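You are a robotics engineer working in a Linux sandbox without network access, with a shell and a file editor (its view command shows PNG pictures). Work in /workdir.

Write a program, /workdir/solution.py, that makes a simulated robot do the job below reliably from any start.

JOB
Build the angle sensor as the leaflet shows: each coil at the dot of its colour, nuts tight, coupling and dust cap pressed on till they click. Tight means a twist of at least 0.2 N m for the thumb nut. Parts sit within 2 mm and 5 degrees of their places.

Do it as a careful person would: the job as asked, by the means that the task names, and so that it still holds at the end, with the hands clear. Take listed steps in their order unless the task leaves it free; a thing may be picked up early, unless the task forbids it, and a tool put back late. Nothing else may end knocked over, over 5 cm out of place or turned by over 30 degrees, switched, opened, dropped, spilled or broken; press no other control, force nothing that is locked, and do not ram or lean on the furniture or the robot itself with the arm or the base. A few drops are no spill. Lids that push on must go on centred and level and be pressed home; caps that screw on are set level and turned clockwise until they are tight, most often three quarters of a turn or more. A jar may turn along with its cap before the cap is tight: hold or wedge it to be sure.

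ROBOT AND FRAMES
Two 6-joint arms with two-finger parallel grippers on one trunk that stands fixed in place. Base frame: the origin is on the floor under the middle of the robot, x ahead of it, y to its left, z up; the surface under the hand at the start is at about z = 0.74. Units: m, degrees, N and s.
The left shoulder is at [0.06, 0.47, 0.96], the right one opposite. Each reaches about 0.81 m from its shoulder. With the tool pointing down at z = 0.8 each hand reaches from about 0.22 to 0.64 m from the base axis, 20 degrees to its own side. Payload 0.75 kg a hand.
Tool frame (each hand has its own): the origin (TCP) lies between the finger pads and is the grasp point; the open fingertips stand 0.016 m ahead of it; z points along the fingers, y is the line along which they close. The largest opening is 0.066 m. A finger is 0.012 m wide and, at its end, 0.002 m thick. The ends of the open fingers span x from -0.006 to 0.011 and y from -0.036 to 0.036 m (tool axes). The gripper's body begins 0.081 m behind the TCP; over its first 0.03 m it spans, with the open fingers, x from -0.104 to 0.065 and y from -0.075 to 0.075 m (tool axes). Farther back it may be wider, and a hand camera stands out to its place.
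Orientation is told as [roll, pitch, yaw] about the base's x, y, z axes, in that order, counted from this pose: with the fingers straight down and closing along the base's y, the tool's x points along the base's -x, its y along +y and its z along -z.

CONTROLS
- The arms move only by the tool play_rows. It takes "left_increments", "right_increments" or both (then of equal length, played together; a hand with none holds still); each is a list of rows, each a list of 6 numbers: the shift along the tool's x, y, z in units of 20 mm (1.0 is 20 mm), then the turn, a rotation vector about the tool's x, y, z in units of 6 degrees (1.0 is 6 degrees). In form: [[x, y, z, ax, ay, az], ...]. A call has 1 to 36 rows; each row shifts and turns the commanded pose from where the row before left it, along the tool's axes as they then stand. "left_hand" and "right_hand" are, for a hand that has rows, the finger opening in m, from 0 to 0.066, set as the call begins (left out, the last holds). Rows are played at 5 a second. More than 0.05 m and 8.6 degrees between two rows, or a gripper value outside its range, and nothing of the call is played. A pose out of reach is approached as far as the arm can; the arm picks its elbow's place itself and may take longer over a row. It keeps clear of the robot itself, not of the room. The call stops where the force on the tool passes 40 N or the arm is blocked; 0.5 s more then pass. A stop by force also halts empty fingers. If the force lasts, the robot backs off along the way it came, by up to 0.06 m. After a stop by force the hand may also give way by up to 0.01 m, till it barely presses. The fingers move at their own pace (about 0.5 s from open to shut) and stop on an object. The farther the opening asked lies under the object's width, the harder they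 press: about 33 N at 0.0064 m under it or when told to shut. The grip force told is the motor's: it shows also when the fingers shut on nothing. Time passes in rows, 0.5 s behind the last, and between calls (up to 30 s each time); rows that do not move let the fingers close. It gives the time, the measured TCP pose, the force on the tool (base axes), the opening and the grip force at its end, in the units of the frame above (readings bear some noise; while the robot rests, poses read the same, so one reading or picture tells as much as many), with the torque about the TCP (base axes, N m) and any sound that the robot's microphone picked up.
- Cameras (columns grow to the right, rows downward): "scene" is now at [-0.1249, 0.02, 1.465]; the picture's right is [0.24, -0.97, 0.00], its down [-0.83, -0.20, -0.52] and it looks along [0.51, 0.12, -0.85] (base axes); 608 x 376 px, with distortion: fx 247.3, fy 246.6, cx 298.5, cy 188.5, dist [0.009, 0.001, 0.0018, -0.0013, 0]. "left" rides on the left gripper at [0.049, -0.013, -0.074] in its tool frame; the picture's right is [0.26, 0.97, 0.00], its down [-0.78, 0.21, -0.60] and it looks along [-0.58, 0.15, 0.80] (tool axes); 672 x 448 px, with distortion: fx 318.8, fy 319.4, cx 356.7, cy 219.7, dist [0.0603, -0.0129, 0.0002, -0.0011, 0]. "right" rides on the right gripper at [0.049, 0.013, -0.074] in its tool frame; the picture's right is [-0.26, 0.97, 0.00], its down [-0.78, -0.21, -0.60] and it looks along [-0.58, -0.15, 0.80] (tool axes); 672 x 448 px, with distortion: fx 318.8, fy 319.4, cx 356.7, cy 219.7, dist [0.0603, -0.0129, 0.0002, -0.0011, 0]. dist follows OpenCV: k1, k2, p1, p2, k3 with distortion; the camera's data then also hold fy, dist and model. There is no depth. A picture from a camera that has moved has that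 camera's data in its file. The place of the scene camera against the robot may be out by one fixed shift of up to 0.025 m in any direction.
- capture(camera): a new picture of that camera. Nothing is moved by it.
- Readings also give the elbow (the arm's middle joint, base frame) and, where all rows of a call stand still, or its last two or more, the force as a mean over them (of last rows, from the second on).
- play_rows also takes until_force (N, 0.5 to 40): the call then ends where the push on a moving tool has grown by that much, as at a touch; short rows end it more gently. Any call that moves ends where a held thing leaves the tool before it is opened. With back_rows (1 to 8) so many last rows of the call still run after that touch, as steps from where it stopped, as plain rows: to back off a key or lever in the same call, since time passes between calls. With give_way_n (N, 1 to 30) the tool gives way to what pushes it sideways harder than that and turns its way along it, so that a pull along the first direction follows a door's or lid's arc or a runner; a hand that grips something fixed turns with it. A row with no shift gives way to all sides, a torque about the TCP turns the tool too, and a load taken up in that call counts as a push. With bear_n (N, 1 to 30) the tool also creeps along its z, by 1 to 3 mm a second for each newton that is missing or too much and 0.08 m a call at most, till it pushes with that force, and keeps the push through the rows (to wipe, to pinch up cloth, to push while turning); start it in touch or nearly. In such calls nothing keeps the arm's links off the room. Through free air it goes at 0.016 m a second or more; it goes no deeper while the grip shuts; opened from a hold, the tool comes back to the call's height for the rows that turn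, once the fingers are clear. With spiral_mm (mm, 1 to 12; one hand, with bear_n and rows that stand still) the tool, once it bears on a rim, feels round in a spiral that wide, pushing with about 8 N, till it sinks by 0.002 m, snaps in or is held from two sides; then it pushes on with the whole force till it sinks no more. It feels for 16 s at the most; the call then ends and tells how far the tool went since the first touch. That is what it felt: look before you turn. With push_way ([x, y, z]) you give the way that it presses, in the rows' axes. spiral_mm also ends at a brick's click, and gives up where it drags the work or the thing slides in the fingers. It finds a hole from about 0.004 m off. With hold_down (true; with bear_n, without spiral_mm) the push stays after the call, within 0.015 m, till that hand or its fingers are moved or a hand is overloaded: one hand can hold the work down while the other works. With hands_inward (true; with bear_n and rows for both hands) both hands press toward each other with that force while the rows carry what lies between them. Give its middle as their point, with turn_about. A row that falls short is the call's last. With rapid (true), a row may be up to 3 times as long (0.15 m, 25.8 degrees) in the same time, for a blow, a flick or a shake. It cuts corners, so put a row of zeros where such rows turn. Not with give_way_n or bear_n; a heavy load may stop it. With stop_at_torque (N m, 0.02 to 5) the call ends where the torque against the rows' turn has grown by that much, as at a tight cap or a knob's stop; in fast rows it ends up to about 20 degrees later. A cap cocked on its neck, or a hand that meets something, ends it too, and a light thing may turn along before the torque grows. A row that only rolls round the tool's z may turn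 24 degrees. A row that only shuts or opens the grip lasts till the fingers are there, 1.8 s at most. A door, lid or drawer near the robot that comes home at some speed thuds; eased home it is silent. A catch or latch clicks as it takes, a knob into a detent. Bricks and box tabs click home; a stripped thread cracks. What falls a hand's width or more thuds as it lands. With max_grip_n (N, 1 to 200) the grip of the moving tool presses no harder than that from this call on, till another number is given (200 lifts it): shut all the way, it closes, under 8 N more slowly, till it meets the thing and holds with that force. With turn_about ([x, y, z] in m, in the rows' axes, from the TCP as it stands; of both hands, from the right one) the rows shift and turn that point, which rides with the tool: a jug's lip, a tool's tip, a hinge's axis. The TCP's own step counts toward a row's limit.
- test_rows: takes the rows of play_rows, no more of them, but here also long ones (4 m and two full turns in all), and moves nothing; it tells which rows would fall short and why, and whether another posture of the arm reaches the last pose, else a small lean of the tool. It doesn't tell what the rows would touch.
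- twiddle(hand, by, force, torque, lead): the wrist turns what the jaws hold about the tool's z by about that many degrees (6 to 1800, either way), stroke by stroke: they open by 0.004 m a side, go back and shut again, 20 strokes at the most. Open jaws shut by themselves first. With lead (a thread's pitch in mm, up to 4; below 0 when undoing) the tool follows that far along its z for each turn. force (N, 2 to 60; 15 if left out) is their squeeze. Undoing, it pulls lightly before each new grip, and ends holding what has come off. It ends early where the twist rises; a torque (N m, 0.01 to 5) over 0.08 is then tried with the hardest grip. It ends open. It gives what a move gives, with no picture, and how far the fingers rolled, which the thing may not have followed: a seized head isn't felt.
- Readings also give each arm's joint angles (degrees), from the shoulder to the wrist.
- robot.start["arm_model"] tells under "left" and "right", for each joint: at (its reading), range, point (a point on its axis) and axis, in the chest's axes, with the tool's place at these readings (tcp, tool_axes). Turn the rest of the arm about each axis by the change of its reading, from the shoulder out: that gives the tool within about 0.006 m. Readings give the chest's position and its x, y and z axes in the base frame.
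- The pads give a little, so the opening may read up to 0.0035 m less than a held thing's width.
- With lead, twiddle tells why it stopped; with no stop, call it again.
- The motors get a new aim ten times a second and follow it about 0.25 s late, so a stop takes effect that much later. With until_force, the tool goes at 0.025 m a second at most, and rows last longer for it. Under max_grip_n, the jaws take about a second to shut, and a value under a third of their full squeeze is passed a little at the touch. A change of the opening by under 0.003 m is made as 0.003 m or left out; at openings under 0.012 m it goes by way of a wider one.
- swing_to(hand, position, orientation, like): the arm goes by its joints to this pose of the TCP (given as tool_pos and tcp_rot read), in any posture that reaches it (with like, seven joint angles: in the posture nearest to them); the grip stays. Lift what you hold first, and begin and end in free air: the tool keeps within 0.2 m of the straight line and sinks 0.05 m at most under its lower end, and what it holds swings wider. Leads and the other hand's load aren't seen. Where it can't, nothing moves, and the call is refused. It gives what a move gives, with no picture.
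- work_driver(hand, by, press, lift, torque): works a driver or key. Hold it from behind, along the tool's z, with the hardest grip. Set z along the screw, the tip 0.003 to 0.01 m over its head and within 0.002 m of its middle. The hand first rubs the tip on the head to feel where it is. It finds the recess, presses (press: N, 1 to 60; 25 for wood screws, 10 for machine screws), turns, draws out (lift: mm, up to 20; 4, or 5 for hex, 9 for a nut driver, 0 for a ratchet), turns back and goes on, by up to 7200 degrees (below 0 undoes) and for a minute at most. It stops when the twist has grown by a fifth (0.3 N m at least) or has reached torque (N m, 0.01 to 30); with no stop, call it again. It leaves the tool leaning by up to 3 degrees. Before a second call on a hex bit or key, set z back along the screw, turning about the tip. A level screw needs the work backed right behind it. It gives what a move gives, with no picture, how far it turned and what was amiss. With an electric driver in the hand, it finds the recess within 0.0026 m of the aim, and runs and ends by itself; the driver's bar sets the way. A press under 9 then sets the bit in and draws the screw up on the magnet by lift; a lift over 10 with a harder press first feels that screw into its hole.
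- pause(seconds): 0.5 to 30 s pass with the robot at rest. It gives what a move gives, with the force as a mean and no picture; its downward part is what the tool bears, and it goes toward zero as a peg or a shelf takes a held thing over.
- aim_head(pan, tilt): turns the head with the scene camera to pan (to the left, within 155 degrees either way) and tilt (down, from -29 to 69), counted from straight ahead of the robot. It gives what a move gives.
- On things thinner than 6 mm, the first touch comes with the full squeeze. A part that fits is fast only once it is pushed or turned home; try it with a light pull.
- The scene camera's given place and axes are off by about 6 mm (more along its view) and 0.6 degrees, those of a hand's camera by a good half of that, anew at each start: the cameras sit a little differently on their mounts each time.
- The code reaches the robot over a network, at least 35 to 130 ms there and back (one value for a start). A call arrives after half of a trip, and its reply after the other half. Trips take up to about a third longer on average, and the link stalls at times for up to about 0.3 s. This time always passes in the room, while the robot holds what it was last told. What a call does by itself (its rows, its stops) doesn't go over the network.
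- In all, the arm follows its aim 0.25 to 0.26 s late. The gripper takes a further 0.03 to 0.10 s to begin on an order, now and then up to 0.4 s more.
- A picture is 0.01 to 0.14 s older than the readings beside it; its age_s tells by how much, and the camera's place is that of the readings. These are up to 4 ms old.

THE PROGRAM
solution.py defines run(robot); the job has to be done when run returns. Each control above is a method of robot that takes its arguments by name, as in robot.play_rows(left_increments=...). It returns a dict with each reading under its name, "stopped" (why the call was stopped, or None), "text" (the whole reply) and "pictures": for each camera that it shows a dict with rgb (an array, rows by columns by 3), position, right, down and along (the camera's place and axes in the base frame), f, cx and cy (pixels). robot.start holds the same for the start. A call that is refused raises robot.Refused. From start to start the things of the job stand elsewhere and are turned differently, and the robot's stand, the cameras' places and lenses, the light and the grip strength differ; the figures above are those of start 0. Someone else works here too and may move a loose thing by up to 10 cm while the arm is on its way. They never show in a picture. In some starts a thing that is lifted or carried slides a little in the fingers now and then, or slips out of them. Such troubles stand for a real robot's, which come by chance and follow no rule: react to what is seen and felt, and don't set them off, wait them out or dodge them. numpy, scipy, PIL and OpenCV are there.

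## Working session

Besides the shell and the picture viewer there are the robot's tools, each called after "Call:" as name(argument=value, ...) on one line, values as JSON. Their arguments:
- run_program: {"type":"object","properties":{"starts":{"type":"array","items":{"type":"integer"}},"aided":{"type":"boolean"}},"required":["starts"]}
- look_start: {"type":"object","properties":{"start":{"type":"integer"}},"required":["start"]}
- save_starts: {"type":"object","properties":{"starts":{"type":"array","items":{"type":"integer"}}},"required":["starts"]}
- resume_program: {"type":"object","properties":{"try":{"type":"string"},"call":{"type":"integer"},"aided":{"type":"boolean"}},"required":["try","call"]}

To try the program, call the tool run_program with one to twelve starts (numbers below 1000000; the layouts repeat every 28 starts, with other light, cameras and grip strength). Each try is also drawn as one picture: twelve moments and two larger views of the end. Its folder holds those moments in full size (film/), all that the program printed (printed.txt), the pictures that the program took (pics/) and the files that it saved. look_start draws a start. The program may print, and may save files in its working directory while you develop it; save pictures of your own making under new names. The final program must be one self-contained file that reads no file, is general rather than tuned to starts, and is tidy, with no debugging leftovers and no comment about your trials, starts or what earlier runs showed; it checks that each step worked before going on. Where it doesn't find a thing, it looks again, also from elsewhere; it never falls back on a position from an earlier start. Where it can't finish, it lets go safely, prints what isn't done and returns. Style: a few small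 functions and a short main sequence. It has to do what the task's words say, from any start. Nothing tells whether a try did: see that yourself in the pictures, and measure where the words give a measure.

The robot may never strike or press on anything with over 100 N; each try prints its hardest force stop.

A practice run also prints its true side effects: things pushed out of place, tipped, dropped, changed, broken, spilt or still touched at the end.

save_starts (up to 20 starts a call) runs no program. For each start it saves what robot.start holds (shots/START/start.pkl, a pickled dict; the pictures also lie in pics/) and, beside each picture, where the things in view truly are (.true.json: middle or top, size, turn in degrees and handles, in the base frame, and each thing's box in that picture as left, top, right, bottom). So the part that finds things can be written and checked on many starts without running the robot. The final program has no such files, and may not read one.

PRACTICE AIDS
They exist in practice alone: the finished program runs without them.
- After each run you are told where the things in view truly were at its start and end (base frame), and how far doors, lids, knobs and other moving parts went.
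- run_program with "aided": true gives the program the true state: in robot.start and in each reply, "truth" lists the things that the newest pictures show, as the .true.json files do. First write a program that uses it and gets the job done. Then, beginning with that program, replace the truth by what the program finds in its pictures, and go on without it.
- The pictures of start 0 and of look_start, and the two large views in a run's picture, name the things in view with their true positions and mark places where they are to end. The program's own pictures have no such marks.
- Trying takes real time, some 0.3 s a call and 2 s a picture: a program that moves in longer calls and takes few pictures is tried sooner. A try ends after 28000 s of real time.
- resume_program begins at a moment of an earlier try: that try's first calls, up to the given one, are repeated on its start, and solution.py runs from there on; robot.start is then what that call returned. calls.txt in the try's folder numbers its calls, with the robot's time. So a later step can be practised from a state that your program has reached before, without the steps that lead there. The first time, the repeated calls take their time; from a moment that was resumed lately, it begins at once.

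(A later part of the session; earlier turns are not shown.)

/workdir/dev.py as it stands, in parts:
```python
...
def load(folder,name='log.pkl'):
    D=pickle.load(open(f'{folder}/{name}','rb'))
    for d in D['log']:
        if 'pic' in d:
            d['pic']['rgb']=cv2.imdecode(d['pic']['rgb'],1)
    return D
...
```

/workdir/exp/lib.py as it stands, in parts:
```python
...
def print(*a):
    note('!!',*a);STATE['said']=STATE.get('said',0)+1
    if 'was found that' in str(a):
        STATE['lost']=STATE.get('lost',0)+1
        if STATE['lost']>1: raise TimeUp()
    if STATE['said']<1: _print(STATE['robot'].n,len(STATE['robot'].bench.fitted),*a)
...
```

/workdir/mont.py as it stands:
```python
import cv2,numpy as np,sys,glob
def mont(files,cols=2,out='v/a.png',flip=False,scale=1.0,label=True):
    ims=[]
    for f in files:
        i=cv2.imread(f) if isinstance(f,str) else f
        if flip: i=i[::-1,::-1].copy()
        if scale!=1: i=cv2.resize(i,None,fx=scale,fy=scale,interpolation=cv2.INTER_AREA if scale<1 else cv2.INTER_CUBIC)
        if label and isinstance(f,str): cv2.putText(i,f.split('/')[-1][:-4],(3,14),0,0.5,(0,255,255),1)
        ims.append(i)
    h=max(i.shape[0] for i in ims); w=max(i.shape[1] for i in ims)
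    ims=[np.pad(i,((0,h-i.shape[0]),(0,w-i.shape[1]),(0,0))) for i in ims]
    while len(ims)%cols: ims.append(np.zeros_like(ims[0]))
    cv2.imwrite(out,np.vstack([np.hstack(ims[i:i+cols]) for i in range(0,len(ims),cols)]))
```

```bash
cd /workdir && sed -n 1860,2292p solution.py
```

```text
        index, self.span = easy_span(costs) if seat.kind is NUT else (costs.argmin(), None)
        self.place = lifted(inv(bench.base) @ turns[index], -seat.short)
        self.home, self.holes = bench.base @ self.place @ grip.hold, grip.on_tool(seat.holes)
        self.sight, self.arm.heard = None, ""

    def aim(self):
        """Looks at the part and the sensor together and sets home, the tool's pose with the part in its seat."""
        view = self.grip.look(self.bench.things())
        base = sensor_in(self.bench, view, [(self.grip.part.shape, self.grip.part.pose)])
        self.home, self.holes = base @ self.place @ self.grip.hold, self.grip.on_tool(self.seat.holes)
        self.sight = unit((self.home[:3, 3] - view.camera[:3, 3]) * [1, 1, 0])
        if self.arm.room(self.home) < -2 * DEG:
            raise Mishap("the %s has turned too far in the fingers" % self.seat.kind.name)

    def come_over(self, aside=np.zeros(3)):
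        self.bench.travel(self.arm, shifted(self.home, aside + self.headroom * UP))

    def miss(self):
        """From the holes' places in the seat to where they are now."""
        return carry(self.arm.tool, self.holes) - carry(self.home, self.holes)

    def height(self):
        return self.miss()[:, 2].mean()

    def hover(self, height, aside=np.zeros(3)):
        """Rises or sinks to this height over the seat with a firm grip, aims afresh, and comes to rest there."""
        self.arm.goal = self.arm.joints
        self.arm.go(shifted(self.home, aside + (height + 2 * MM) * UP), 6 * MM, opening=0, max_grip_n=FIRM)
        self.aim()
        self.arm.go(shifted(self.home, aside + height * UP), 3 * MM)
        self.arm.settle(shifted(self.home, aside + height * UP), self.holes, 1.2 * MM, 1.5 * MM, 3)

    def peck(self, height, offset, rise=5 * MM * UP, force=5, wiggle=1.3 * MM):
        """Sets the part down at this height, shifted and turned by offset, and rubs it round a little.
        Returns how it is shifted and turned in the end."""
        arm, centre = self.arm, carry(self.home, self.holes).mean(0)

        def at(step):
            return pose(centre + np.r_[step[:2], height], rot_z(step[2])) @ pose(-centre) @ self.home

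        def bearing_on(tool, share=1.0):
            light = min(force, 5) / 2
            return arm.leaning(arm.pressing(tool, self.holes.mean(0), share * (force - light)), share * light * MM)

        touch, twist = at(offset), DEG * self.seat.kind.keyed
        path = [shifted(touch, rise)] * 2 + [shifted(touch, rise * [1, 1, 0.5]), touch, bearing_on(touch, 0.5), bearing_on(touch)]
        rubs = [bearing_on(at(offset + np.r_[polar(wiggle, a), twist * np.sin(1.5 * a * DEG)])) for a in range(0, 451, 90) if wiggle]
        arm.goal = arm.joints
        arm.follow(path + rubs + path[-1:])
        return np.r_[self.miss().mean(0)[:2], turn_of(arm.tool[:3, :3] @ self.home[:3, :3].T)[2] * self.seat.kind.keyed]

    def feel_in(self, gate, depth=2.5 * MM, aside=np.zeros(3), force=5, fresh=True):
        """Pecks at the guide's mouth in a widening pattern till the part sinks in by depth."""
        trim = np.zeros(3)
        for count in range(30):
            if count % 6 == 0 and (count or fresh):
                self.hover(gate + 5 * MM, aside)
                trim /= 2
            along, across = search_offset(count)
            wanted = along * self.sight + across * np.cross(UP, self.sight)
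            wanted[2] = 0.15 * DEG * np.sqrt(count) * np.sin(2.0 * count) * self.seat.kind.keyed
            got = self.peck(gate, wanted + trim, 5 * MM * UP + aside, force)
            if self.height() < gate - depth:
                centre = carry(self.home, self.holes).mean(0)
                self.home = pose(centre + np.r_[got[:2], 0], rot_z(got[2])) @ pose(-centre) @ self.home
                return
            trim = np.clip(trim + 0.4 * (wanted - got), -3 * np.array([MM, MM, DEG]), 3 * np.array([MM, MM, DEG]))
        raise Mishap("the %s does not go in" % self.seat.kind.name)

    def lower(self):
        """Takes the part down along its guide, shaking it where it sticks."""
        arm = self.arm
        for attempt in range(6):
            before, arm.goal = self.height(), arm.joints
            end = lifted(self.home, max(before - 0.012, 0) if attempt or before < 0.02 else before / 2 - 0.005)
            path = line_between(arm.tool, end, 3 * MM) + [arm.leaning(end, 3 * MM)]
            if attempt:
                path = [shifted(tool, np.r_[polar(1.2 * MM, 90 * k), 0]) for k, tool in enumerate(path + path[-1:] * 3)] + path[-1:]
            arm.follow(path)
            if self.height() < 1.5 * MM or attempt and self.height() > before - 0.7 * MM:
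                break

    def bear_down(self, force):
        return self.arm.follow([self.arm.pressing(lifted(self.home, self.height()), self.holes[0], force)] * 3)

    def clicked(self):
        return "snap" in self.arm.heard or "click" in self.arm.heard

    def on_guide(self):
        """Whether the picture shows the part upright and in line with its seat."""
        self.aim()
        off = inv(self.home @ inv(self.grip.hold)) @ self.grip.part.pose
        return off[2, 2] > np.cos(9 * DEG) and np.linalg.norm(off[:2, 3]) < 4 * MM


def press_from_above(fitting, point, opening):
    """Presses on the part with the fingertips, harder and harder, till they have sunk to this point."""
    bench, seat = fitting.bench, fitting.seat
    ways = {arm: pressing_pose(bench, arm, fitting.grip.part, point, (opening, OPEN)) for arm in bench.arms}
    arm = fitting.arm = min(ways, key=lambda a: ways[a][0] + (a is not fitting.arm))
    (_, tool, tip), over, height = ways[arm], seat.gate + 4 * MM, seat.short
    bench.make_way(arm)
    bench.travel(arm, lifted(tool, over + 0.015), opening=opening)
    arm.go(lifted(tool, over))
    arm.settle(lifted(tool, over), [tip], 0.8 * MM, 2 * MM)
    arm.move(lifted(tool, height), 2 * MM)
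    for force in (4, 8, 12, 16, 20, 24, 28, 32, 35):
        before, height = height, (carry(arm.tool, tip) - point)[2]
        if force > 20 and before - 0.3 * MM < height < 0.5 * MM:
            break
        end = arm.pressing(lifted(tool, height), tip, force)
        stuck = 20 <= force <= 28 and height > max(before - 0.5 * MM, MM) and seat.kind is BEARING
        rubs = [shifted(end, np.r_[polar(1.5 * MM, a), 0]) for a in range(0, 451, 90) if stuck]
        if arm.follow(line_between(tool_pose(arm.side, arm.goal), end, 3 * MM) + rubs + [end] * bool(rubs)):
            break
    arm.goal = arm.joints
    arm.move(lifted(tool, over))
    arm.go(backed(tool, 0.05))


def shows_seated(fitting, view):
    """Whether the picture shows the part in its seat; either way, its pose becomes what the picture shows."""
    bench, part, seat, shape = fitting.bench, fitting.grip.part, fitting.seat, fitting.seat.kind.shape
    base = sensor_in(bench, view, [(shape, part.pose)])
    others, home = [(bench.sensor, base)], base @ seat.pose
    lean = 5 if part.kind is SHAFT else 0.5
    slant = 11 if seat.finish is in_seat and not part.kind.keyed or seat.begin is click_on and fitting.clicked() else 4.25
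    tilts = [np.r_[0, 0, 0, polar(tilt * DEG, heading), 0] for tilt, heading in [(0, 0)] + [(5, a) for a in range(0, 360, 60)]]
    seated = max((fit_shape([view], shape, home, spread_of([0.5, 0.5, 0.3], [lean, lean, 0.3]), others, (4, 3, 2, 1.5), nudged(home, tilt))
                  for tilt in tilts[:1 if lean < 1 else None]), key=lambda fit: fit.score)
    starts = [nudged(home, tilt) for tilt in tilts] + [lifted(home, z) for z in np.arange(0.004, seat.gate + 0.002, 0.004)] + [part.pose]
    free = max((fit_shape([view], shape, start, spread_of([0.7, 0.7, 3], [5, 5, 0.5]), others, (5, 3, 2, 1.5)) for start in starts),
               key=lambda fit: fit.score * min(1, fit.count / (0.6 * seated.count + 1)))
    good = [fit for fit in (seated, free) if fit.score > max(0.4 * part.kind.clarity, 0.9 * free.score) and fit.count > 25
            and -3 * MM < fit.pose[2, 3] - home[2, 3] < 1.5 * MM and fit.pose[2, 2] > np.cos(slant * DEG)]
    part.pose = bench.base @ inv(base) @ (good + [free])[0].pose
    return bool(good)


def in_seat(fitting):
    """Lets the part go and looks whether it sits in its seat; one that should have slid home gets a second look from elsewhere."""
    bench, arm, seat = fitting.bench, fitting.arm, fitting.seat
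    release(bench)
    arm.grip(OPEN)
    middle = carry(bench.base @ seat.pose, seat.kind.shape.middle)
    return shows_seated(fitting, arm.look()) or seat.finish is in_seat and shows_seated(fitting, look_down(bench, arm, middle, 0.8))


def slide_on(fitting):
    """Takes down a part that slides freely once it has found its guide."""
    seat, gate, aside = fitting.seat, fitting.seat.gate, np.zeros(3)
    if seat.kind.keyed:
        aside = pass_over_shaft(fitting)
    else:
        fitting.come_over()
    for _ in range(4):
        fitting.feel_in(gate, aside=aside)
        fitting.lower()
        if fitting.height() > seat.gate - 4.5 * MM:
            gate = fitting.height()
        elif fitting.on_guide():
            return
    raise Mishap("the %s does not slide on" % seat.kind.name)


def pass_over_shaft(fitting):
    """Takes the middle hole over the leaning shaft; returns how far aside the part must keep above its gate."""
    bench, arm = fitting.bench, fitting.arm
    lean = shaft_tip(bench) - carry(bench.base, fitting.seat.pose[:3, 3])
    tip, aside = lean[2] - fitting.seat.kind.shape.tubes[0, 2], lean * [1, 1, 0]
    fitting.come_over(aside)
    fitting.hover(lean[2] + 5 * MM, aside)
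    if tip - 13 * MM > fitting.seat.gate + 5 * MM:
        arm.go(shifted(fitting.home, 0.8 * aside + (tip - 14 * MM) * UP), 3 * MM)
        return np.zeros(3)
    arm.go(shifted(fitting.home, 0.8 * aside + (fitting.seat.gate + 7 * MM) * UP), 3 * MM)
    return 0.45 * aside


def thread_on(fitting):
    """Takes the board or the plate down the rods, and feels it past the step in them where it catches."""
    if not threaded(fitting.bench, fitting.grip):
        slide_on(fitting)
    for _ in range(3):
        if fitting.height() > 4 * MM:
            fitting.feel_in(fitting.height())
            fitting.lower()
            fitting.aim()


def set_into_base(fitting):
    """Feels the rim of the first bearing's seat and starts the bearing in it."""
    fitting.come_over()
    fitting.hover(fitting.seat.gate + 5 * MM)
    fitting.peck(fitting.seat.gate, np.r_[4.5 * MM * fitting.home[:2, 1], 0], wiggle=0)
    fitting.feel_in(fitting.height(), 1.0 * MM, fresh=False)


def set_over_shaft(fitting):
    """Takes the second bearing over the shaft's tip and shoulder and starts it in the hub."""
    lean = shaft_tip(fitting.bench) - carry(fitting.bench.base, fitting.seat.pose[:3, 3])
    fitting.come_over(lean * [1, 1, 0])
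    fitting.home = shifted(fitting.home, lean * [1, 1, 0])
    fitting.feel_in(lean[2], aside=lean * [1, 1, 0])
    fitting.arm.goal = fitting.arm.joints
    fitting.arm.move(lifted(fitting.home, 0.018), 3 * MM)
    fitting.aim()
    for force in (5, 8, 12, 16, 16, 20, 20, 24):
        fitting.peck(min(fitting.height(), 0.013), np.zeros(3), 2 * MM * UP, force)
        if fitting.height() < 0.009:
            break


def click_on(fitting):
    """Sets a part on its plug and bears down on it till it clicks."""
    fitting.come_over()
    for gate in fitting.seat.gate - np.arange(3) * MM:
        fitting.feel_in(gate, 2 * MM, force=9)
        fitting.bear_down(10)
        if fitting.height() < gate - 3.2 * MM:
            break
    for force in (15, 20, 24, 28):
        if fitting.clicked() or fitting.bear_down(force):
            break


def press_home(fitting):
    """Presses a part that sits on its guide till it is seen in its seat; if it is cocked, first on its high edge."""
    bench, part, kind = fitting.bench, fitting.grip.part, fitting.seat.kind
    pressed = fitting.clicked()
    for _ in range(6):
        if in_seat(fitting) and pressed:
            return True
        top = carry(bench.base @ fitting.seat.pose, kind.height * UP)
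        if pressed and np.linalg.norm(part.middle[:2] - top[:2]) > 5 * MM:
            break
        if part.pose[2, 2] < np.cos(4.25 * DEG) and pressed:
            press_from_above(fitting, top - 0.4 * kind.width * unit(part.pose[:3, 2] * [1, 1, 0]), 0.0)
        press_from_above(fitting, top, max(kind.width - 0.012, 0.012))
        pressed = True
    return False


# ---------------------------------------------------------------- the thumb nuts

PITCH, TURN = 1 * MM, 2 * np.pi
TIGHT, MOST_FRICTION = 0.2, 0.15


def easy_span(costs):
    """The index of the easiest turn at which to start a nut, and the clockwise angles between which the hand can swing from there."""
    index = np.argmin(np.max([np.roll(costs, k) for k in range(16)], 0) + costs)
    easy = np.roll(costs, -index) < costs[index] + 2
    back, on = (len(list(itertools.takewhile(bool, way))) for way in (easy[1:26], easy[:-36:-1]))
    return index, np.array([-back, max(on, 10)]) * TURN / len(costs)


def sweep(fitting, start, end, height, offset=np.zeros(2), pace=7.5 * DEG):
    """The tool's poses as it goes round the nut; angles count clockwise from home."""
    centre = carry(fitting.home, fitting.holes[0])
    return [pose(centre + np.r_[offset, height], rot_z(-angle)) @ pose(-centre) @ fitting.home
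            for angle in np.linspace(start, end, int(abs(end - start) / pace) + 2)]


def start_thread(fitting):
    """Sets the nut on its rod and turns it till a light pull no longer lifts it."""
    arm, gate, arc = fitting.arm, fitting.seat.gate, fitting.span[1]
    fitting.come_over()
    for count in range(10):
        fitting.hover(gate + 5 * MM)
        along, across = search_offset(count and 2 * count + 2)
        wanted, trim = along * fitting.sight + across * np.cross(UP, fitting.sight), np.zeros(3)
        for _ in range(4):
            got = fitting.peck(gate, wanted + trim, force=3, wiggle=0)
            if np.linalg.norm(got - wanted) < 0.5 * MM:
                break
            trim += 0.6 * np.clip(wanted - got, -3 * MM, 3 * MM)
        if fitting.height() < gate - 4 * MM:
            continue
        arm.follow([arm.pressing(tool, fitting.holes[0], 4) for tool in sweep(fitting, 0, arc, fitting.height(), (wanted + trim)[:2])])
        if not arm.comes_free():
            return
        arm.glide(sweep(fitting, arc, 0, gate + 7 * MM))
    raise Mishap("the nut does not take the thread")


def regrip(fitting, height, pace):
    """Lets the nut go, goes back to the start of the stroke and takes it again."""
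    arm, middle = fitting.arm, fitting.span.mean()
    angle = wrap(-yaw_of(arm.tool @ inv(fitting.home)) - middle) + middle
    path = sweep(fitting, angle, fitting.span[0], height, pace=pace)
    arm.glide(path[:1] + path, opening=NUT.width + 2 * SLACK, rapid=True)
    arm.settle(path[-1], fitting.holes, 1.8 * MM, 2.5 * MM)
    arm.grip(0)
    if abs(arm.width + MM - NUT.width) > 3 * MM:
        raise Mishap("the nut came off its rod")
    fitting.bench.hold(fitting.grip)


def nut_torque(twists):
    """The hardest twists that the wrist has read, less the friction that it reads while the nut runs freely."""
    return np.sort(twists)[-2:].mean() - min(np.percentile(twists, 25), MOST_FRICTION)


def tighten(fitting):
    """Runs the nut down stroke by stroke, at last in small steps, till the wrist feels that it is tight.
    A stroke ends early where the fingers begin to roll off."""
    arm, thread = fitting.arm, TURN * fitting.seat.gate / PITCH
    pace = 22 * DEG / (1 + 1.5 * np.hypot(*fitting.home[:2, 2]))
    turned, twists = fitting.span[1], []
    arm.grip(NUT.width + 2 * SLACK)
    while turned < thread + 2.5 * TURN:
        angle, height = fitting.span[0], max(thread - turned, 0) * PITCH / TURN - 2 * MM
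        regrip(fitting, height, pace)
        while angle < fitting.span[1]:
            end = min(angle + max(thread - turned, 12 * DEG), fitting.span[1])
            with contextlib.suppress(Slip):
                arm.follow(sweep(fitting, angle, end, height, pace=pace)[1:], rapid=True)
            angle, turned, twists = end, turned + end - angle, twists + [arm.twist]
            if nut_torque(twists) > 1.55 * TIGHT:
                return in_seat(fitting) or turned > thread - TURN
            if np.linalg.norm(fitting.miss()[0, :2]) > 3.5 * MM:
                break
    return in_seat(fitting) and nut_torque(twists) > TIGHT


# ---------------------------------------------------------------- the job

def seats(bench):
    """The seats in the leaflet's order; within a step, the hardest to reach comes first."""
    def far_first(step):
        def distance(seat):
            return min(np.linalg.norm(carry(bench.base, seat.pose[:3, 3]) - shoulder(arm.side)) for arm in bench.arms)
        return sorted(step, key=distance, reverse=True)

    coils = [COILS[max(COILS, key=lambda colour: votes[colour])] for votes in bench.dots]
    return [Seat(BEARING, (0, 0), 0, 5.8, set_into_base, press_home, short=4.5),
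            *far_first(Seat(kind, at, 0, 25, slide_on, in_seat) for kind, at in zip(coils, CORES)),
            Seat(SHAFT, (0, 0), 1, 9, slide_on, in_seat),
            *far_first(Seat(SPACER, at, 0, 57.4, slide_on, in_seat) for at in RODS),
            Seat(BOARD, (0, 0), 38, 19.4, thread_on, in_seat),
            Seat(PLATE, (0, 0), 40, 17.4, thread_on, in_seat),
            Seat(BEARING, (0, 0), 56, 10, set_over_shaft, press_home, short=4.5),
            *far_first(Seat(NUT, at, 52, 5.4, start_thread, tighten) for at in RODS),
            Seat(CAP, CONNECTOR, 54, 10, click_on, press_home),
            Seat(COUPLING, (0, 0), 70, 10, click_on, press_home)]


def add_to_sensor(bench, part, seat):
    bench.parts.remove(part)
    bench.fitted.append(seat.kind)
    if seat.kind is SHAFT:
        bench.shaft = part
        return
    bench.sensor = bench.sensor.joined(part.shape, seat.pose[:3, 3])
    if seat.begin is set_over_shaft:
        bench.sensor, bench.shaft = bench.sensor.joined(SHAFT.shape, MM * UP), None


def fit(bench, grip, seat):
    """Gets a part that is in the hand, or already fast on its guide, into its seat; tells whether it is."""
    fitting = Fitting(bench, grip, seat)
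    try:
        if bench.grip:
            seat.begin(fitting)
        else:
            bench.travel(grip.arm, backed(fitting.home, 0.05))
    except Slip:
        if np.linalg.norm(fitting.miss().mean(0)) > seat.gate + (0.012 if seat.finish is in_seat else -2 * MM):
            raise
    return seat.finish(fitting)


def install(bench, seat):
    """Fetches and fits one part; tells whether it sits in its seat."""
    def goal(part):
        place = lifted(bench.base @ seat.pose, seat.short)
        return Station(bench, part, place, bench.headroom(place), 5, 60 * DEG * (seat.kind is NUT))

    if bench.shaft and seat.kind in (BOARD, PLATE, BEARING):
        sight_shaft(bench, min(bench.arms, key=lambda arm: np.linalg.norm(arm.tool[:3, 3] - bench.base[:3, 3])))
    grip = fetch(bench, seat.kind, goal)
    if not fit(bench, grip, seat):
        print("The %s is not in its seat yet." % seat.kind.name)
        return False
    add_to_sensor(bench, grip.part, seat)
    return True


def look_round(bench):
    """Finds the base and the parts; tells whether both hands have seen the base."""
    head_view = find_base(bench)
    if any(sum(sighting[0] is arm for sighting in bench.sightings) < 3 for arm in bench.arms):
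        return False
    first_search(bench, head_view)
    return True


def clear_hands(bench):
    """Puts down what is still held and takes both hands aside."""
    if bench.grip:
        recover(bench)
    for arm in bench.arms if bench.sightings else ():
        bench.park(arm)
    return True


def persist(bench, step, *details, tries=8):
    """Tries a step till it works, getting the hands clear after each mishap; tells whether it did."""
    trouble = False
    for _ in range(tries):
        try:
            if trouble:
                recover(bench)
            trouble = False
            if step(bench, *details):
                return True
        except (Mishap, bench.robot.Refused, ValueError) as mishap:
            print("Trying again:", mishap)
            trouble = True
    return False


def run(robot):
    bench = Bench(robot)
    if persist(bench, look_round, tries=3):
        to_do = seats(bench)
        while to_do and persist(bench, install, to_do[0]):
            to_do.pop(0)
        print("Not fitted: " + ", ".join(seat.kind.name for seat in to_do) if to_do else "The angle sensor is built.")
    else:
        print("Nothing is fitted: the sensor's base was not found.")
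    persist(bench, clear_hands, tries=3)
```

```bash
cd /workdir && cat pm.py && cat > tl.py <<'E'
import sys,json,glob,os,re
import numpy as np
d='runs/'+sys.argv[1]
calls=[l.split() for l in open(d+'/calls.txt')]
pics=sorted(f for f in glob.glob(d+'/pics/*.json') if not os.path.basename(f).startswith('000') and 'true' not in f)
pics.sort(key=lambda f:int(os.path.basename(f).split('_')[0]))
k=0;t0=0;line=[]
for c in calls:
    n,t,name=int(c[0]),float(c[1]),c[3]
    if name=='capture':
        j=json.load(open(pics[k]));b=os.path.basename(pics[k])[:-5];k+=1
        p=np.array(j['position']);a=np.array(j['along'])
        print(' '.join(line),'| #%d t=%.0f %s'%(n,t,b),np.round(p+0.095*a,3));line=[]
    else: line.append('%.1f'%(t-t0))
    t0=t
print(' '.join(line))
E
python tl.py 078_start177 | sed -n 20,200p
```

```text
# pm.py RUN_startS from to [scale] [out] : montage of the program's pictures
import sys,glob,os,re
from mont import mont
run,lo,hi=sys.argv[1],int(sys.argv[2]),int(sys.argv[3]);s=float(sys.argv[4]) if len(sys.argv)>4 else .66
F=sorted((int(os.path.basename(f).split('_')[0]),f) for f in glob.glob(f'runs/{run}/pics/*.png'))
mont([f for n,f in F if lo<=n<=hi],int(1400/(672*s)),sys.argv[5] if len(sys.argv)>5 else 'v/a.png',scale=s)
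5.2 1.8 | #46 t=95 057_left [0.295 0.534 0.947]
2.6 | #48 t=97 059_left [0.604 0.48  0.987]
2.6 | #50 t=100 062_left [0.538 0.405 0.991]
2.6 | #52 t=103 064_left [0.541 0.399 0.949]
2.3 | #54 t=105 066_left [0.296 0.412 0.944]
3.0 | #56 t=108 069_left [0.536 0.209 0.94 ]
2.6 | #58 t=111 071_left [0.265 0.336 0.944]
1.0 | #60 t=112 073_left [0.257 0.336 0.994]
2.4 | #62 t=114 076_left [0.442 0.174 0.942]
2.0 | #64 t=116 078_left [0.308 0.197 0.947]
2.4 | #66 t=119 080_left [0.289 0.118 0.941]
3.0 2.0 | #69 t=124 084_right [ 0.469 -0.432  0.946]
2.2 | #71 t=126 086_right [ 0.653 -0.413  0.998]
1.5 | #73 t=128 088_right [ 0.574 -0.326  0.999]
1.5 | #75 t=129 091_right [ 0.488 -0.269  0.948]
2.2 | #77 t=131 093_right [ 0.27  -0.37   0.948]
2.8 | #79 t=134 095_right [ 0.43  -0.29   0.945]
2.5 | #81 t=137 098_right [ 0.252 -0.338  0.997]
2.2 | #83 t=139 100_right [ 0.445 -0.197  0.949]
2.2 | #85 t=141 102_right [ 0.267 -0.263  0.948]
2.6 | #87 t=144 104_right [ 0.222 -0.3    0.946]
2.5 | #89 t=146 107_right [ 0.251 -0.037  0.944]
15.8 2.8 | #92 t=165 111_left [0.538 0.391 0.803]
1.5 0.8 1.3 0.8 0.7 0.8 1.3 1.6 | #101 t=174 121_left [0.542 0.391 0.806]
4.0 2.6 | #104 t=180 125_left [0.372 0.058 0.786]
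1.1 0.9 1.9 3.2 3.2 0.9 1.0 1.5 1.0 | #114 t=195 136_left [0.368 0.061 0.828]
2.6 0.9 0.8 1.1 1.0 1.2 1.1 1.2 1.1 1.2 2.3 1.0 0.9 1.0 1.4 0.9 | #131 t=215 155_left [0.368 0.059 0.83 ]
8.3 | #133 t=223 157_left [0.269 0.272 0.824]
1.5 1.3 0.8 1.3 1.6 | #139 t=229 164_left [0.268 0.275 0.821]
4.3 2.0 | #142 t=236 167_left [0.414 0.039 0.818]
0.9 3.1 2.0 2.0 | #147 t=244 173_left [0.411 0.039 0.786]
1.0 1.0 1.6 1.0 | #152 t=248 178_left [0.412 0.038 0.843]
5.2 | #154 t=254 181_left [0.315 0.313 0.827]
1.6 0.8 0.7 0.8 0.7 1.6 0.7 1.4 1.5 | #164 t=264 191_left [0.315 0.313 0.823]
2.9 2.0 | #167 t=268 195_left [0.385 0.007 0.822]
1.0 0.8 3.2 1.5 2.0 | #173 t=277 201_left [0.383 0.007 0.788]
1.1 1.0 1.5 1.0 | #178 t=282 206_left [0.382 0.007 0.841]
8.7 | #180 t=290 209_left [0.403 0.388 0.817]
1.5 0.7 0.8 1.3 1.5 1.8 | #187 t=298 216_left [0.402 0.388 0.814]
4.2 1.9 | #190 t=304 219_left [0.415 0.06  0.813]
0.8 3.2 1.9 2.0 | #195 t=312 225_left [0.413 0.06  0.781]
1.1 0.9 1.6 0.9 | #200 t=316 230_left [0.414 0.06  0.833]
4.4 | #202 t=321 232_left [0.276 0.218 0.823]
1.4 0.8 0.8 0.7 1.6 0.7 0.8 0.7 1.4 1.5 | #213 t=331 244_left [0.271 0.221 0.819]
2.5 1.9 | #216 t=336 247_left [0.344 0.021 0.816]
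1.0 3.2 1.9 1.8 | #221 t=344 253_left [0.343 0.02  0.783]
1.1 0.9 1.6 0.9 | #226 t=348 258_left [0.345 0.017 0.837]
4.7 | #228 t=353 260_left [0.321 0.173 0.82 ]
1.5 0.7 0.8 1.3 0.9 1.3 1.6 | #236 t=361 269_left [0.319 0.18  0.818]
2.6 2.0 | #239 t=366 272_left [0.382 0.079 0.819]
1.1 3.1 3.2 3.2 1.9 2.0 | #246 t=380 280_left [0.379 0.08  0.786]
1.1 0.7 1.6 0.9 | #251 t=385 285_left [0.378 0.083 0.836]
6.2 | #253 t=391 287_left [0.281 0.437 0.819]
1.4 1.6 0.8 0.8 0.7 1.4 1.7 | #261 t=399 295_left [0.281 0.44  0.815]
3.6 2.0 | #264 t=405 299_left [0.344 0.077 0.817]
1.1 3.1 2.0 1.9 | #269 t=413 304_left [0.342 0.079 0.783]
1.0 1.0 1.5 1.0 | #274 t=418 309_left [0.344 0.079 0.837]
7.9 | #276 t=426 312_left [0.355 0.174 0.82 ]
1.4 0.8 1.4 1.0 3.1 3.1 | #283 t=436 319_left [0.368 0.235 0.818]
2.8 1.5 1.7 5.8 | #288 t=448 325_left [ 0.416 -0.129  0.801]
1.6 0.8 0.7 0.8 1.3 1.0 0.9 1.6 6.2 | #298 t=463 335_left [0.556 0.589 0.945]
2.4 | #300 t=466 337_left [0.329 0.503 0.995]
2.2 | #302 t=468 339_left [0.502 0.426 0.938]
2.0 | #304 t=470 341_left [0.326 0.406 0.998]
2.3 | #306 t=472 344_left [0.545 0.327 0.94 ]
2.0 | #308 t=474 346_left [0.414 0.3   0.945]
1.6 | #310 t=476 348_left [0.294 0.242 0.943]
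2.6 | #312 t=478 350_left [0.257 0.277 0.948]
2.6 | #314 t=481 352_left [0.254 0.289 0.993]
2.5 | #316 t=484 354_left [0.452 0.052 0.994]
1.9 | #318 t=486 356_left [0.343 0.049 0.941]
3.8 2.2 | #321 t=492 359_right [ 0.5   -0.462  0.946]
1.4 | #323 t=493 361_right [ 0.553 -0.371  0.947]
1.4 | #325 t=495 363_right [ 0.472 -0.313  0.949]
2.6 | #327 t=497 366_right [ 0.528 -0.286  0.946]
2.4 | #329 t=500 368_right [ 0.259 -0.3    0.949]
3.0 | #331 t=503 370_right [ 0.295 -0.172  0.945]
1.2 | #333 t=504 372_right [ 0.259 -0.216  0.996]
2.8 | #335 t=507 374_right [ 0.225 -0.267  0.95 ]
5.3 | #337 t=512 376_right [ 0.49  -0.156  0.819]
1.2 1.5 0.8 0.7 0.8 0.9 1.6 | #345 t=520 384_right [ 0.489 -0.156  0.816]
2.8 | #347 t=522 386_right [ 0.347 -0.368  0.818]
1.6 1.4 0.9 1.0 1.5 3.1 | #354 t=532 394_right [ 0.369 -0.38   0.807]
1.2 0.8 0.8 1.5 1.0 1.6 | #361 t=539 401_right [ 0.352 -0.372  0.808]
5.3 2.4 | #364 t=547 404_right [0.374 0.048 0.845]
1.1 0.7 3.2 1.0 | #369 t=553 410_right [0.373 0.048 0.829]
1.1 1.2 1.6 1.7 | #374 t=558 415_right [0.37  0.033 0.878]
7.7 5.2 | #377 t=571 418_left [0.416 0.43  0.825]
1.5 0.7 0.9 1.3 1.5 1.5 | #384 t=579 425_left [0.414 0.426 0.821]
5.4 1.5 | #387 t=586 429_left [0.446 0.048 0.86 ]
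1.1 3.1 3.0 2.3 2.2 | #393 t=597 435_left [0.443 0.047 0.794]
1.0 0.7 1.6 1.1 | #398 t=602 440_left [0.443 0.046 0.849]
7.0 | #400 t=609 442_left [0.314 0.417 0.825]
1.5 0.7 0.8 0.7 1.4 0.7 0.8 0.7 1.6 1.5 | #411 t=619 454_left [0.308 0.416 0.822]
3.9 1.6 | #414 t=625 457_left [ 0.34  -0.011  0.857]
1.1 3.1 3.1 2.4 1.9 | #420 t=636 463_left [ 0.336 -0.012  0.79 ]
1.1 0.9 1.6 1.1 | #425 t=641 468_left [ 0.339 -0.012  0.841]
5.3 | #427 t=647 470_left [0.419 0.256 0.824]
1.5 1.3 1.4 1.7 | #432 t=653 476_left [0.415 0.255 0.823]
8.1 2.9 1.6 | #436 t=665 480_left [0.341 0.114 0.858]
1.2 3.1 3.0 2.3 2.2 | #442 t=677 486_left [0.339 0.114 0.791]
1.0 1.0 1.5 1.0 | #447 t=682 491_left [0.339 0.114 0.843]
8.0 1.1 | #450 t=691 495_left [0.359 0.029 0.889]
6.6 6.8 | #453 t=704 498_right [ 0.215 -0.179  0.82 ]
1.2 0.8 0.7 1.4 0.9 1.6 | #460 t=711 505_right [ 0.216 -0.179  0.82 ]
1.3 2.0 5.3 | #464 t=719 509_right [ 0.328 -0.386  0.815]
1.7 1.3 1.1 0.9 1.6 3.6 | #471 t=730 517_right [0.375 0.031 0.886]
9.2 1.4 | #474 t=740 520_right [ 0.315 -0.393  0.812]
1.4 0.8 0.7 1.4 0.7 0.8 0.7 1.0 1.5 | #484 t=749 530_right [ 0.312 -0.397  0.811]
7.9 0.7 | #487 t=758 533_right [0.329 0.055 0.869]
0.8 1.9 0.8 | #491 t=761 537_right [0.328 0.055 0.846]
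0.9 3.1 1.8 | #495 t=767 542_right [0.329 0.054 0.819]
1.1 1.8 1.5 1.0 | #500 t=773 547_right [0.328 0.052 0.872]
1.8 | #502 t=774 549_right [0.376 0.027 0.886]
4.0 | #504 t=778 551_right [ 0.441 -0.271  0.824]
1.4 1.6 1.5 1.5 | #509 t=785 556_right [ 0.435 -0.268  0.82 ]
3.7 0.7 | #512 t=789 559_right [0.377 0.054 0.877]
1.1 0.8 0.8 2.2 0.7 | #518 t=795 565_right [0.376 0.053 0.853]
0.9 3.3 1.3 | #522 t=800 569_right [0.378 0.052 0.83 ]
1.1 1.7 1.5 1.0 | #527 t=806 574_right [0.375 0.047 0.884]
2.8 | #529 t=808 577_right [0.377 0.03  0.886]
12.2 5.6 | #532 t=826 580_left [ 0.242 -0.013  0.801]
9.5 | #534 t=836 582_left [ 0.26  -0.003  0.805]
1.5 1.5 1.4 1.7 | #539 t=842 587_left [ 0.261 -0.001  0.802]
3.3 0.9 | #542 t=846 590_left [0.369 0.061 0.861]
1.1 3.1 0.8 | #546 t=851 595_left [0.368 0.059 0.846]
3.3 3.2 3.1 3.3 3.2 3.2 0.9 0.9 1.6 1.0 | #557 t=875 606_left [0.369 0.058 0.889]
2.5 1.0 1.6 0.7 1.0 0.9 1.0 1.1 1.4 1.1 1.1 0.7 1.4 1.1 | #572 t=892 621_left [0.373 0.058 0.899]
10.9 3.4 | #575 t=906 625_left [0.228 0.059 0.806]
1.2 1.6 1.3 1.6 | #580 t=912 630_left [0.225 0.063 0.804]
6.6 1.7 | #583 t=920 633_left [0.443 0.045 0.841]
0.8 0.8 0.7 2.0 2.0 4.6 1.2 0.9 1.0 0.9 3.8 1.0 3.3 3.9 1.3 3.4 3.8 0.9 3.4 3.8 0.9 3.4 3.7 1.0 3.3 3.9 0.9 3.5 3.8 0.9 3.4 3.8 0.9 2.0 0.8 0.8 0.7 0.8 0.7 0.9 0.8 0.7 0.8 0.9 1.0 1.5 1.0 | #631 t=1010 683_left [0.426 0.049 0.873]
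5.4 | #633 t=1016 685_left [0.246 0.166 0.809]
1.4 0.8 0.7 0.8 1.3 0.8 1.3 1.6 | #642 t=1024 694_left [0.242 0.173 0.804]
8.0 2.0 1.5 | #646 t=1036 698_left [0.348 0.003 0.844]
1.0 1.9 4.6 1.2 0.9 1.0 0.9 3.0 0.7 1.0 2.7 2.9 1.0 2.7 3.0 0.9 2.6 3.0 0.9 2.8 2.9 1.0 2.6 3.0 0.9 2.6 3.0 0.9 2.6 3.0 0.9 2.6 3.1 1.0 2.5 3.0 1.0 0.9 0.7 0.8 0.7 0.8 0.7 0.9 0.8 0.7 0.8 0.9 1.0 1.5 1.0 | #698 t=1123 752_left [ 0.351 -0.008  0.879]
7.8 | #700 t=1131 754_left [0.205 0.115 0.803]
1.5 0.9 1.2 1.0 2.9 7.5 | #707 t=1146 761_left [0.628 0.475 0.99 ]
2.2 | #709 t=1148 763_left [0.514 0.478 0.947]
1.6 | #711 t=1150 765_left [0.387 0.43  0.993]
2.8 | #713 t=1153 767_left [0.448 0.412 0.946]
1.3 | #715 t=1154 769_left [0.379 0.37  0.947]
1.6 | #717 t=1156 771_left [0.278 0.313 0.995]
2.6 | #719 t=1159 773_left [0.503 0.108 0.996]
2.4 | #721 t=1161 775_left [0.287 0.229 0.941]
1.7 | #723 t=1163 777_left [0.39  0.09  0.936]
0.9 | #725 t=1164 779_left [0.358 0.132 0.941]
1.2 | #727 t=1165 781_left [0.295 0.088 0.99 ]
3.2 2.3 | #730 t=1171 785_right [ 0.52  -0.361  0.997]
2.8 | #732 t=1174 787_right [ 0.579 -0.343  0.947]
1.4 | #734 t=1175 789_right [ 0.462 -0.372  0.948]
1.6 | #736 t=1176 791_right [ 0.549 -0.254  0.947]
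2.2 | #738 t=1179 793_right [ 0.306 -0.309  0.948]
1.4 | #740 t=1180 795_right [ 0.272 -0.272  0.996]
1.0 | #742 t=1181 797_right [ 0.231 -0.311  0.998]
3.0 | #744 t=1184 799_right [ 0.268 -0.187  0.945]
2.6 | #746 t=1187 801_right [ 0.307 -0.141  0.947]
5.7 6.6 | #749 t=1199 804_left [0.201 0.118 0.802]
1.5 0.8 1.4 0.7 1.4 1.5 | #756 t=1207 811_left [0.196 0.116 0.802]
8.0 1.3 1.6 | #760 t=1218 815_left [0.354 0.094 0.854]
1.1 1.9 4.6 1.1 1.0 1.0 0.7 4.2 0.7 1.0 4.0 4.1 1.0 3.7 4.2 1.0 3.7 4.4 0.9 3.8 4.2 0.9 3.9 4.1 1.0 3.8 4.1 1.0 3.7 4.2 1.0 3.5 0.8 0.7 4.3 0.7 0.8 0.7 1.0 0.7 0.8 0.7 0.8 0.7 0.8 0.7 1.0 0.9 1.6 1.0 | #811 t=1320 868_left [0.347 0.095 0.888]
5.1 3.4 | #814 t=1328 871_right [ 0.367 -0.128  0.815]
1.4 0.8 0.8 1.6 0.7 0.8 1.3 1.8 | #823 t=1337 880_right [ 0.377 -0.126  0.813]
2.3 1.4 | #826 t=1341 883_right [0.334 0.052 0.852]
0.8 0.8 0.8 0.7 3.2 1.1 1.0 0.9 1.6 0.9 | #837 t=1353 894_right [0.332 0.051 0.888]
5.7 6.8 | #840 t=1366 897_left [ 0.215 -0.072  0.804]
1.5 1.4 0.8 0.7 0.8 1.3 1.6 | #848 t=1374 906_left [ 0.222 -0.078  0.805]
5.3 1.0 | #851 t=1380 909_left [0.38  0.044 0.864]
0.9 0.8 0.7 3.2 3.2 3.2 1.1 1.2 1.1 1.0 0.9 1.6 0.9 | #865 t=1400 923_left [0.379 0.044 0.897]
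3.8
```

View /workdir/runs/078_start177/film.png

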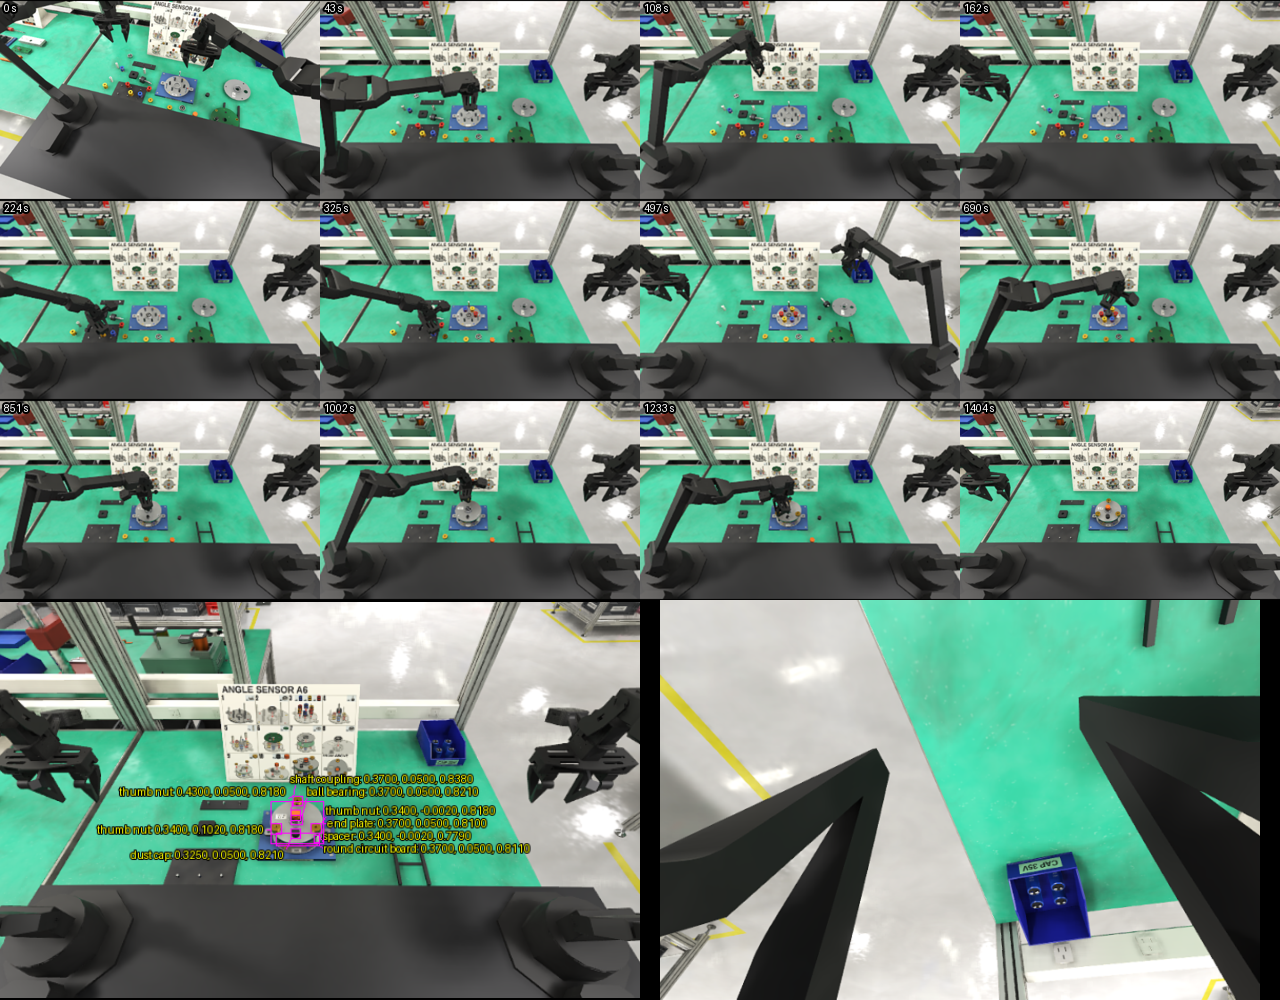

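```bash
cd /workdir && cat > probe.py <<'E'
def run(robot):
    print(robot.start["text"])
E
cp probe.py solution.py; sed -n '286,298p;699,707p' runs/078_start177/calls.txt
```

```text
286 442.4 s play_rows
287 448.2 s play_rows
288 448.2 s capture
289 449.8 s play_rows
290 450.6 s play_rows
291 451.3 s play_rows
292 452.1 s play_rows
293 453.4 s play_rows
294 454.4 s play_rows
295 455.3 s play_rows
296 456.9 s play_rows
297 463.1 s play_rows
298 463.1 s capture
699 1131.2 s play_rows
700 1131.3 s capture
701 1132.8 s play_rows
702 1133.7 s play_rows
703 1134.9 s play_rows
704 1135.9 s play_rows
705 1138.8 s play_rows
706 1146.3 s play_rows
707 1146.3 s capture
```

Call:
resume_program(try="078_start177", call=293)

```text
start 177: the program ran to its end; ended at 453 s after 0 calls; force stops 0; side effects: as rotor is still touched; picture: runs/080_start177/film.png
truly, at the start (base frame, m): coil middle [0.304, 0.316, 0.759], turned 101.0 degrees; coil middle [0.267, 0.437, 0.753], turned 168.0 degrees; coil middle [0.261, 0.227, 0.759], turned 70.0 degrees; coil middle [0.31, 0.193, 0.756], turned -41.0 degrees; coil middle [0.256, 0.28, 0.759], turned -5.0 degrees; coil middle [0.41, 0.394, 0.753], turned 173.0 degrees; ball bearing middle [0.531, 0.391, 0.745], turned -99.0 degrees; ball bearing middle [0.249, -0.006, 0.745], turned 76.0 degrees; magnet shaft middle [0.356, 0.229, 0.759], turned 166.0 degrees; spacer middle [0.425, 0.257, 0.759], turned 69.0 degrees; spacer middle [0.424, 0.432, 0.759], turned -111.0 degrees; spacer middle [0.314, 0.422, 0.759], turned -83.0 degrees; round circuit board middle [0.239, -0.219, 0.763], turned -163.0 degrees; end plate middle [0.44, -0.274, 0.751], turned -4.0 degrees; thumb nut middle [0.248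, 0.166, 0.747], turned -124.0 degrees; thumb nut middle [0.233, 0.057, 0.747], turned -6.0 degrees
truly, at the end (base frame, m): coil middle [0.37, 0.01, 0.773], turned 120.0 degrees; coil middle [0.335, 0.07, 0.773], turned -119.0 degrees; coil middle [0.335, 0.03, 0.773], turned 57.0 degrees; coil middle [0.37, 0.09, 0.773], turned 4.0 degrees; coil middle [0.404, 0.03, 0.773], turned 96.0 degrees; coil middle [0.404, 0.07, 0.773], turned -95.0 degrees; ball bearing middle [0.369, 0.05, 0.765], turned -3.0 degrees; ball bearing middle [0.249, -0.006, 0.745], turned 76.0 degrees; magnet shaft middle [0.445, -0.12, 0.759], turned 124.0 degrees; spacer middle [0.425, 0.257, 0.759], turned 69.0 degrees; spacer middle [0.424, 0.432, 0.759], turned -111.0 degrees; spacer middle [0.314, 0.422, 0.759], turned -83.0 degrees; round circuit board middle [0.239, -0.219, 0.763], turned -163.0 degrees; end plate middle [0.44, -0.274, 0.751], turned -4.0 degrees; thumb nut middle [0.248, 0.166, 0.747], turned -124.0 degrees; thumb nut middle [0.233, 0.057, 0.747], turned -6.0 degrees
clock: 453.4
left_tool_pos: [0.4091, -0.1343, 0.7551]
left_tcp_rot: [-39.1, -1.9, 23.9]
left_ft_force: [-6.1, 10.4, 1.8]
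left_wrist_torque: [0.08, 0.05, 0.04]
left_width: 0.0374
left_gripper_force: 29.4
left_joint angles: [59.1, 65.4, 0.0, 48.4, 6.5, 27.4, 77.6]
left_elbow: [0.2133, 0.2149, 1.031]
right_tool_pos: [0.2793, -0.4564, 1.0195]
right_tcp_rot: [1.0, 0.3, 2.7]
right_ft_force: [3.4, 0.0, 1.5]
right_wrist_torque: [-0.01, 0.07, 0.05]
right_width: 0.0659
right_gripper_force: 0.1
right_joint angles: [2.6, -25.8, 0.0, 122.8, 1.0, 83.3, -0.2]
right_elbow: [-0.0169, -0.4729, 1.256]
left joints allow a turn about the tool's z of: [250.0, -100.0]
chest position: [0.0001, -0.0001, 0.9601]
chest axes: [[1.0, 0.0, 0.0], [0.0, 1.0, 0.0], [0.0, 0.0, 1.0]]
head pan, tilt: [0.0, 50.1]
```

Call:
resume_program(try="078_start177", call=279)

```text
start 177: the program ran to its end; ended at 429 s after 0 calls; force stops 0; side effects: as coil1 is still touched; picture: runs/081_start177/film.png
truly, at the start (base frame, m): coil middle [0.304, 0.316, 0.759], turned 101.0 degrees; coil middle [0.267, 0.437, 0.753], turned 168.0 degrees; coil middle [0.261, 0.227, 0.759], turned 70.0 degrees; coil middle [0.31, 0.193, 0.756], turned -41.0 degrees; coil middle [0.256, 0.28, 0.759], turned -5.0 degrees; coil middle [0.41, 0.394, 0.753], turned 173.0 degrees; ball bearing middle [0.531, 0.391, 0.745], turned -99.0 degrees; ball bearing middle [0.249, -0.006, 0.745], turned 76.0 degrees; magnet shaft middle [0.356, 0.229, 0.759], turned 166.0 degrees; spacer middle [0.425, 0.257, 0.759], turned 69.0 degrees; spacer middle [0.424, 0.432, 0.759], turned -111.0 degrees; spacer middle [0.314, 0.422, 0.759], turned -83.0 degrees; round circuit board middle [0.239, -0.219, 0.763], turned -163.0 degrees; end plate middle [0.44, -0.274, 0.751], turned -4.0 degrees; thumb nut middle [0.248, 0.166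, 0.747], turned -124.0 degrees; thumb nut middle [0.233, 0.057, 0.747], turned -6.0 degrees
truly, at the end (base frame, m): coil middle [0.37, 0.01, 0.773], turned 120.0 degrees; coil middle [0.335, 0.03, 0.773], turned 57.0 degrees; coil middle [0.37, 0.09, 0.773], turned 4.0 degrees; coil middle [0.404, 0.03, 0.773], turned 96.0 degrees; coil middle [0.404, 0.07, 0.773], turned -95.0 degrees; ball bearing middle [0.369, 0.05, 0.765], turned -3.0 degrees; ball bearing middle [0.249, -0.006, 0.745], turned 76.0 degrees; magnet shaft middle [0.356, 0.229, 0.759], turned 166.0 degrees; spacer middle [0.425, 0.257, 0.759], turned 69.0 degrees; spacer middle [0.424, 0.432, 0.759], turned -111.0 degrees; spacer middle [0.314, 0.422, 0.759], turned -83.0 degrees; round circuit board middle [0.239, -0.219, 0.763], turned -163.0 degrees; end plate middle [0.44, -0.274, 0.751], turned -4.0 degrees; thumb nut middle [0.248, 0.166, 0.747], turned -124.0 degrees; thumb nut middle [0.233, 0.057, 0.747], turned -6.0 degrees; shaft coupling middle [0.23, -0.075, 0.748], turned -72.0 degrees
clock: 429.1
left_tool_pos: [0.3609, 0.1807, 0.7794]
left_tcp_rot: [25.4, 41.9, -97.1]
left_ft_force: [-2.6, 0.2, 8.7]
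left_wrist_torque: [-0.85, 0.24, -0.33]
left_width: 0.0202
left_gripper_force: 0.1
left_joint angles: [63.2, 43.0, 0.0, 95.7, -47.3, 70.6, -15.4]
left_elbow: [0.1723, 0.2489, 1.139]
right_tool_pos: [0.2794, -0.4564, 1.0195]
right_tcp_rot: [1.0, 0.3, 2.7]
right_ft_force: [3.4, 0.0, 1.5]
right_wrist_torque: [-0.01, 0.07, 0.05]
right_width: 0.0659
right_gripper_force: 0.1
right_joint angles: [2.6, -25.8, 0.0, 122.8, 1.0, 83.3, -0.2]
right_elbow: [-0.0169, -0.4729, 1.256]
left joints allow a turn about the tool's z of: [160.0, -190.0]
chest position: [-0.0, -0.0001, 0.9601]
chest axes: [[1.0, 0.0, 0.0001], [0.0, 1.0, 0.0], [-0.0001, 0.0, 1.0]]
head pan, tilt: [0.0, 50.1]
```

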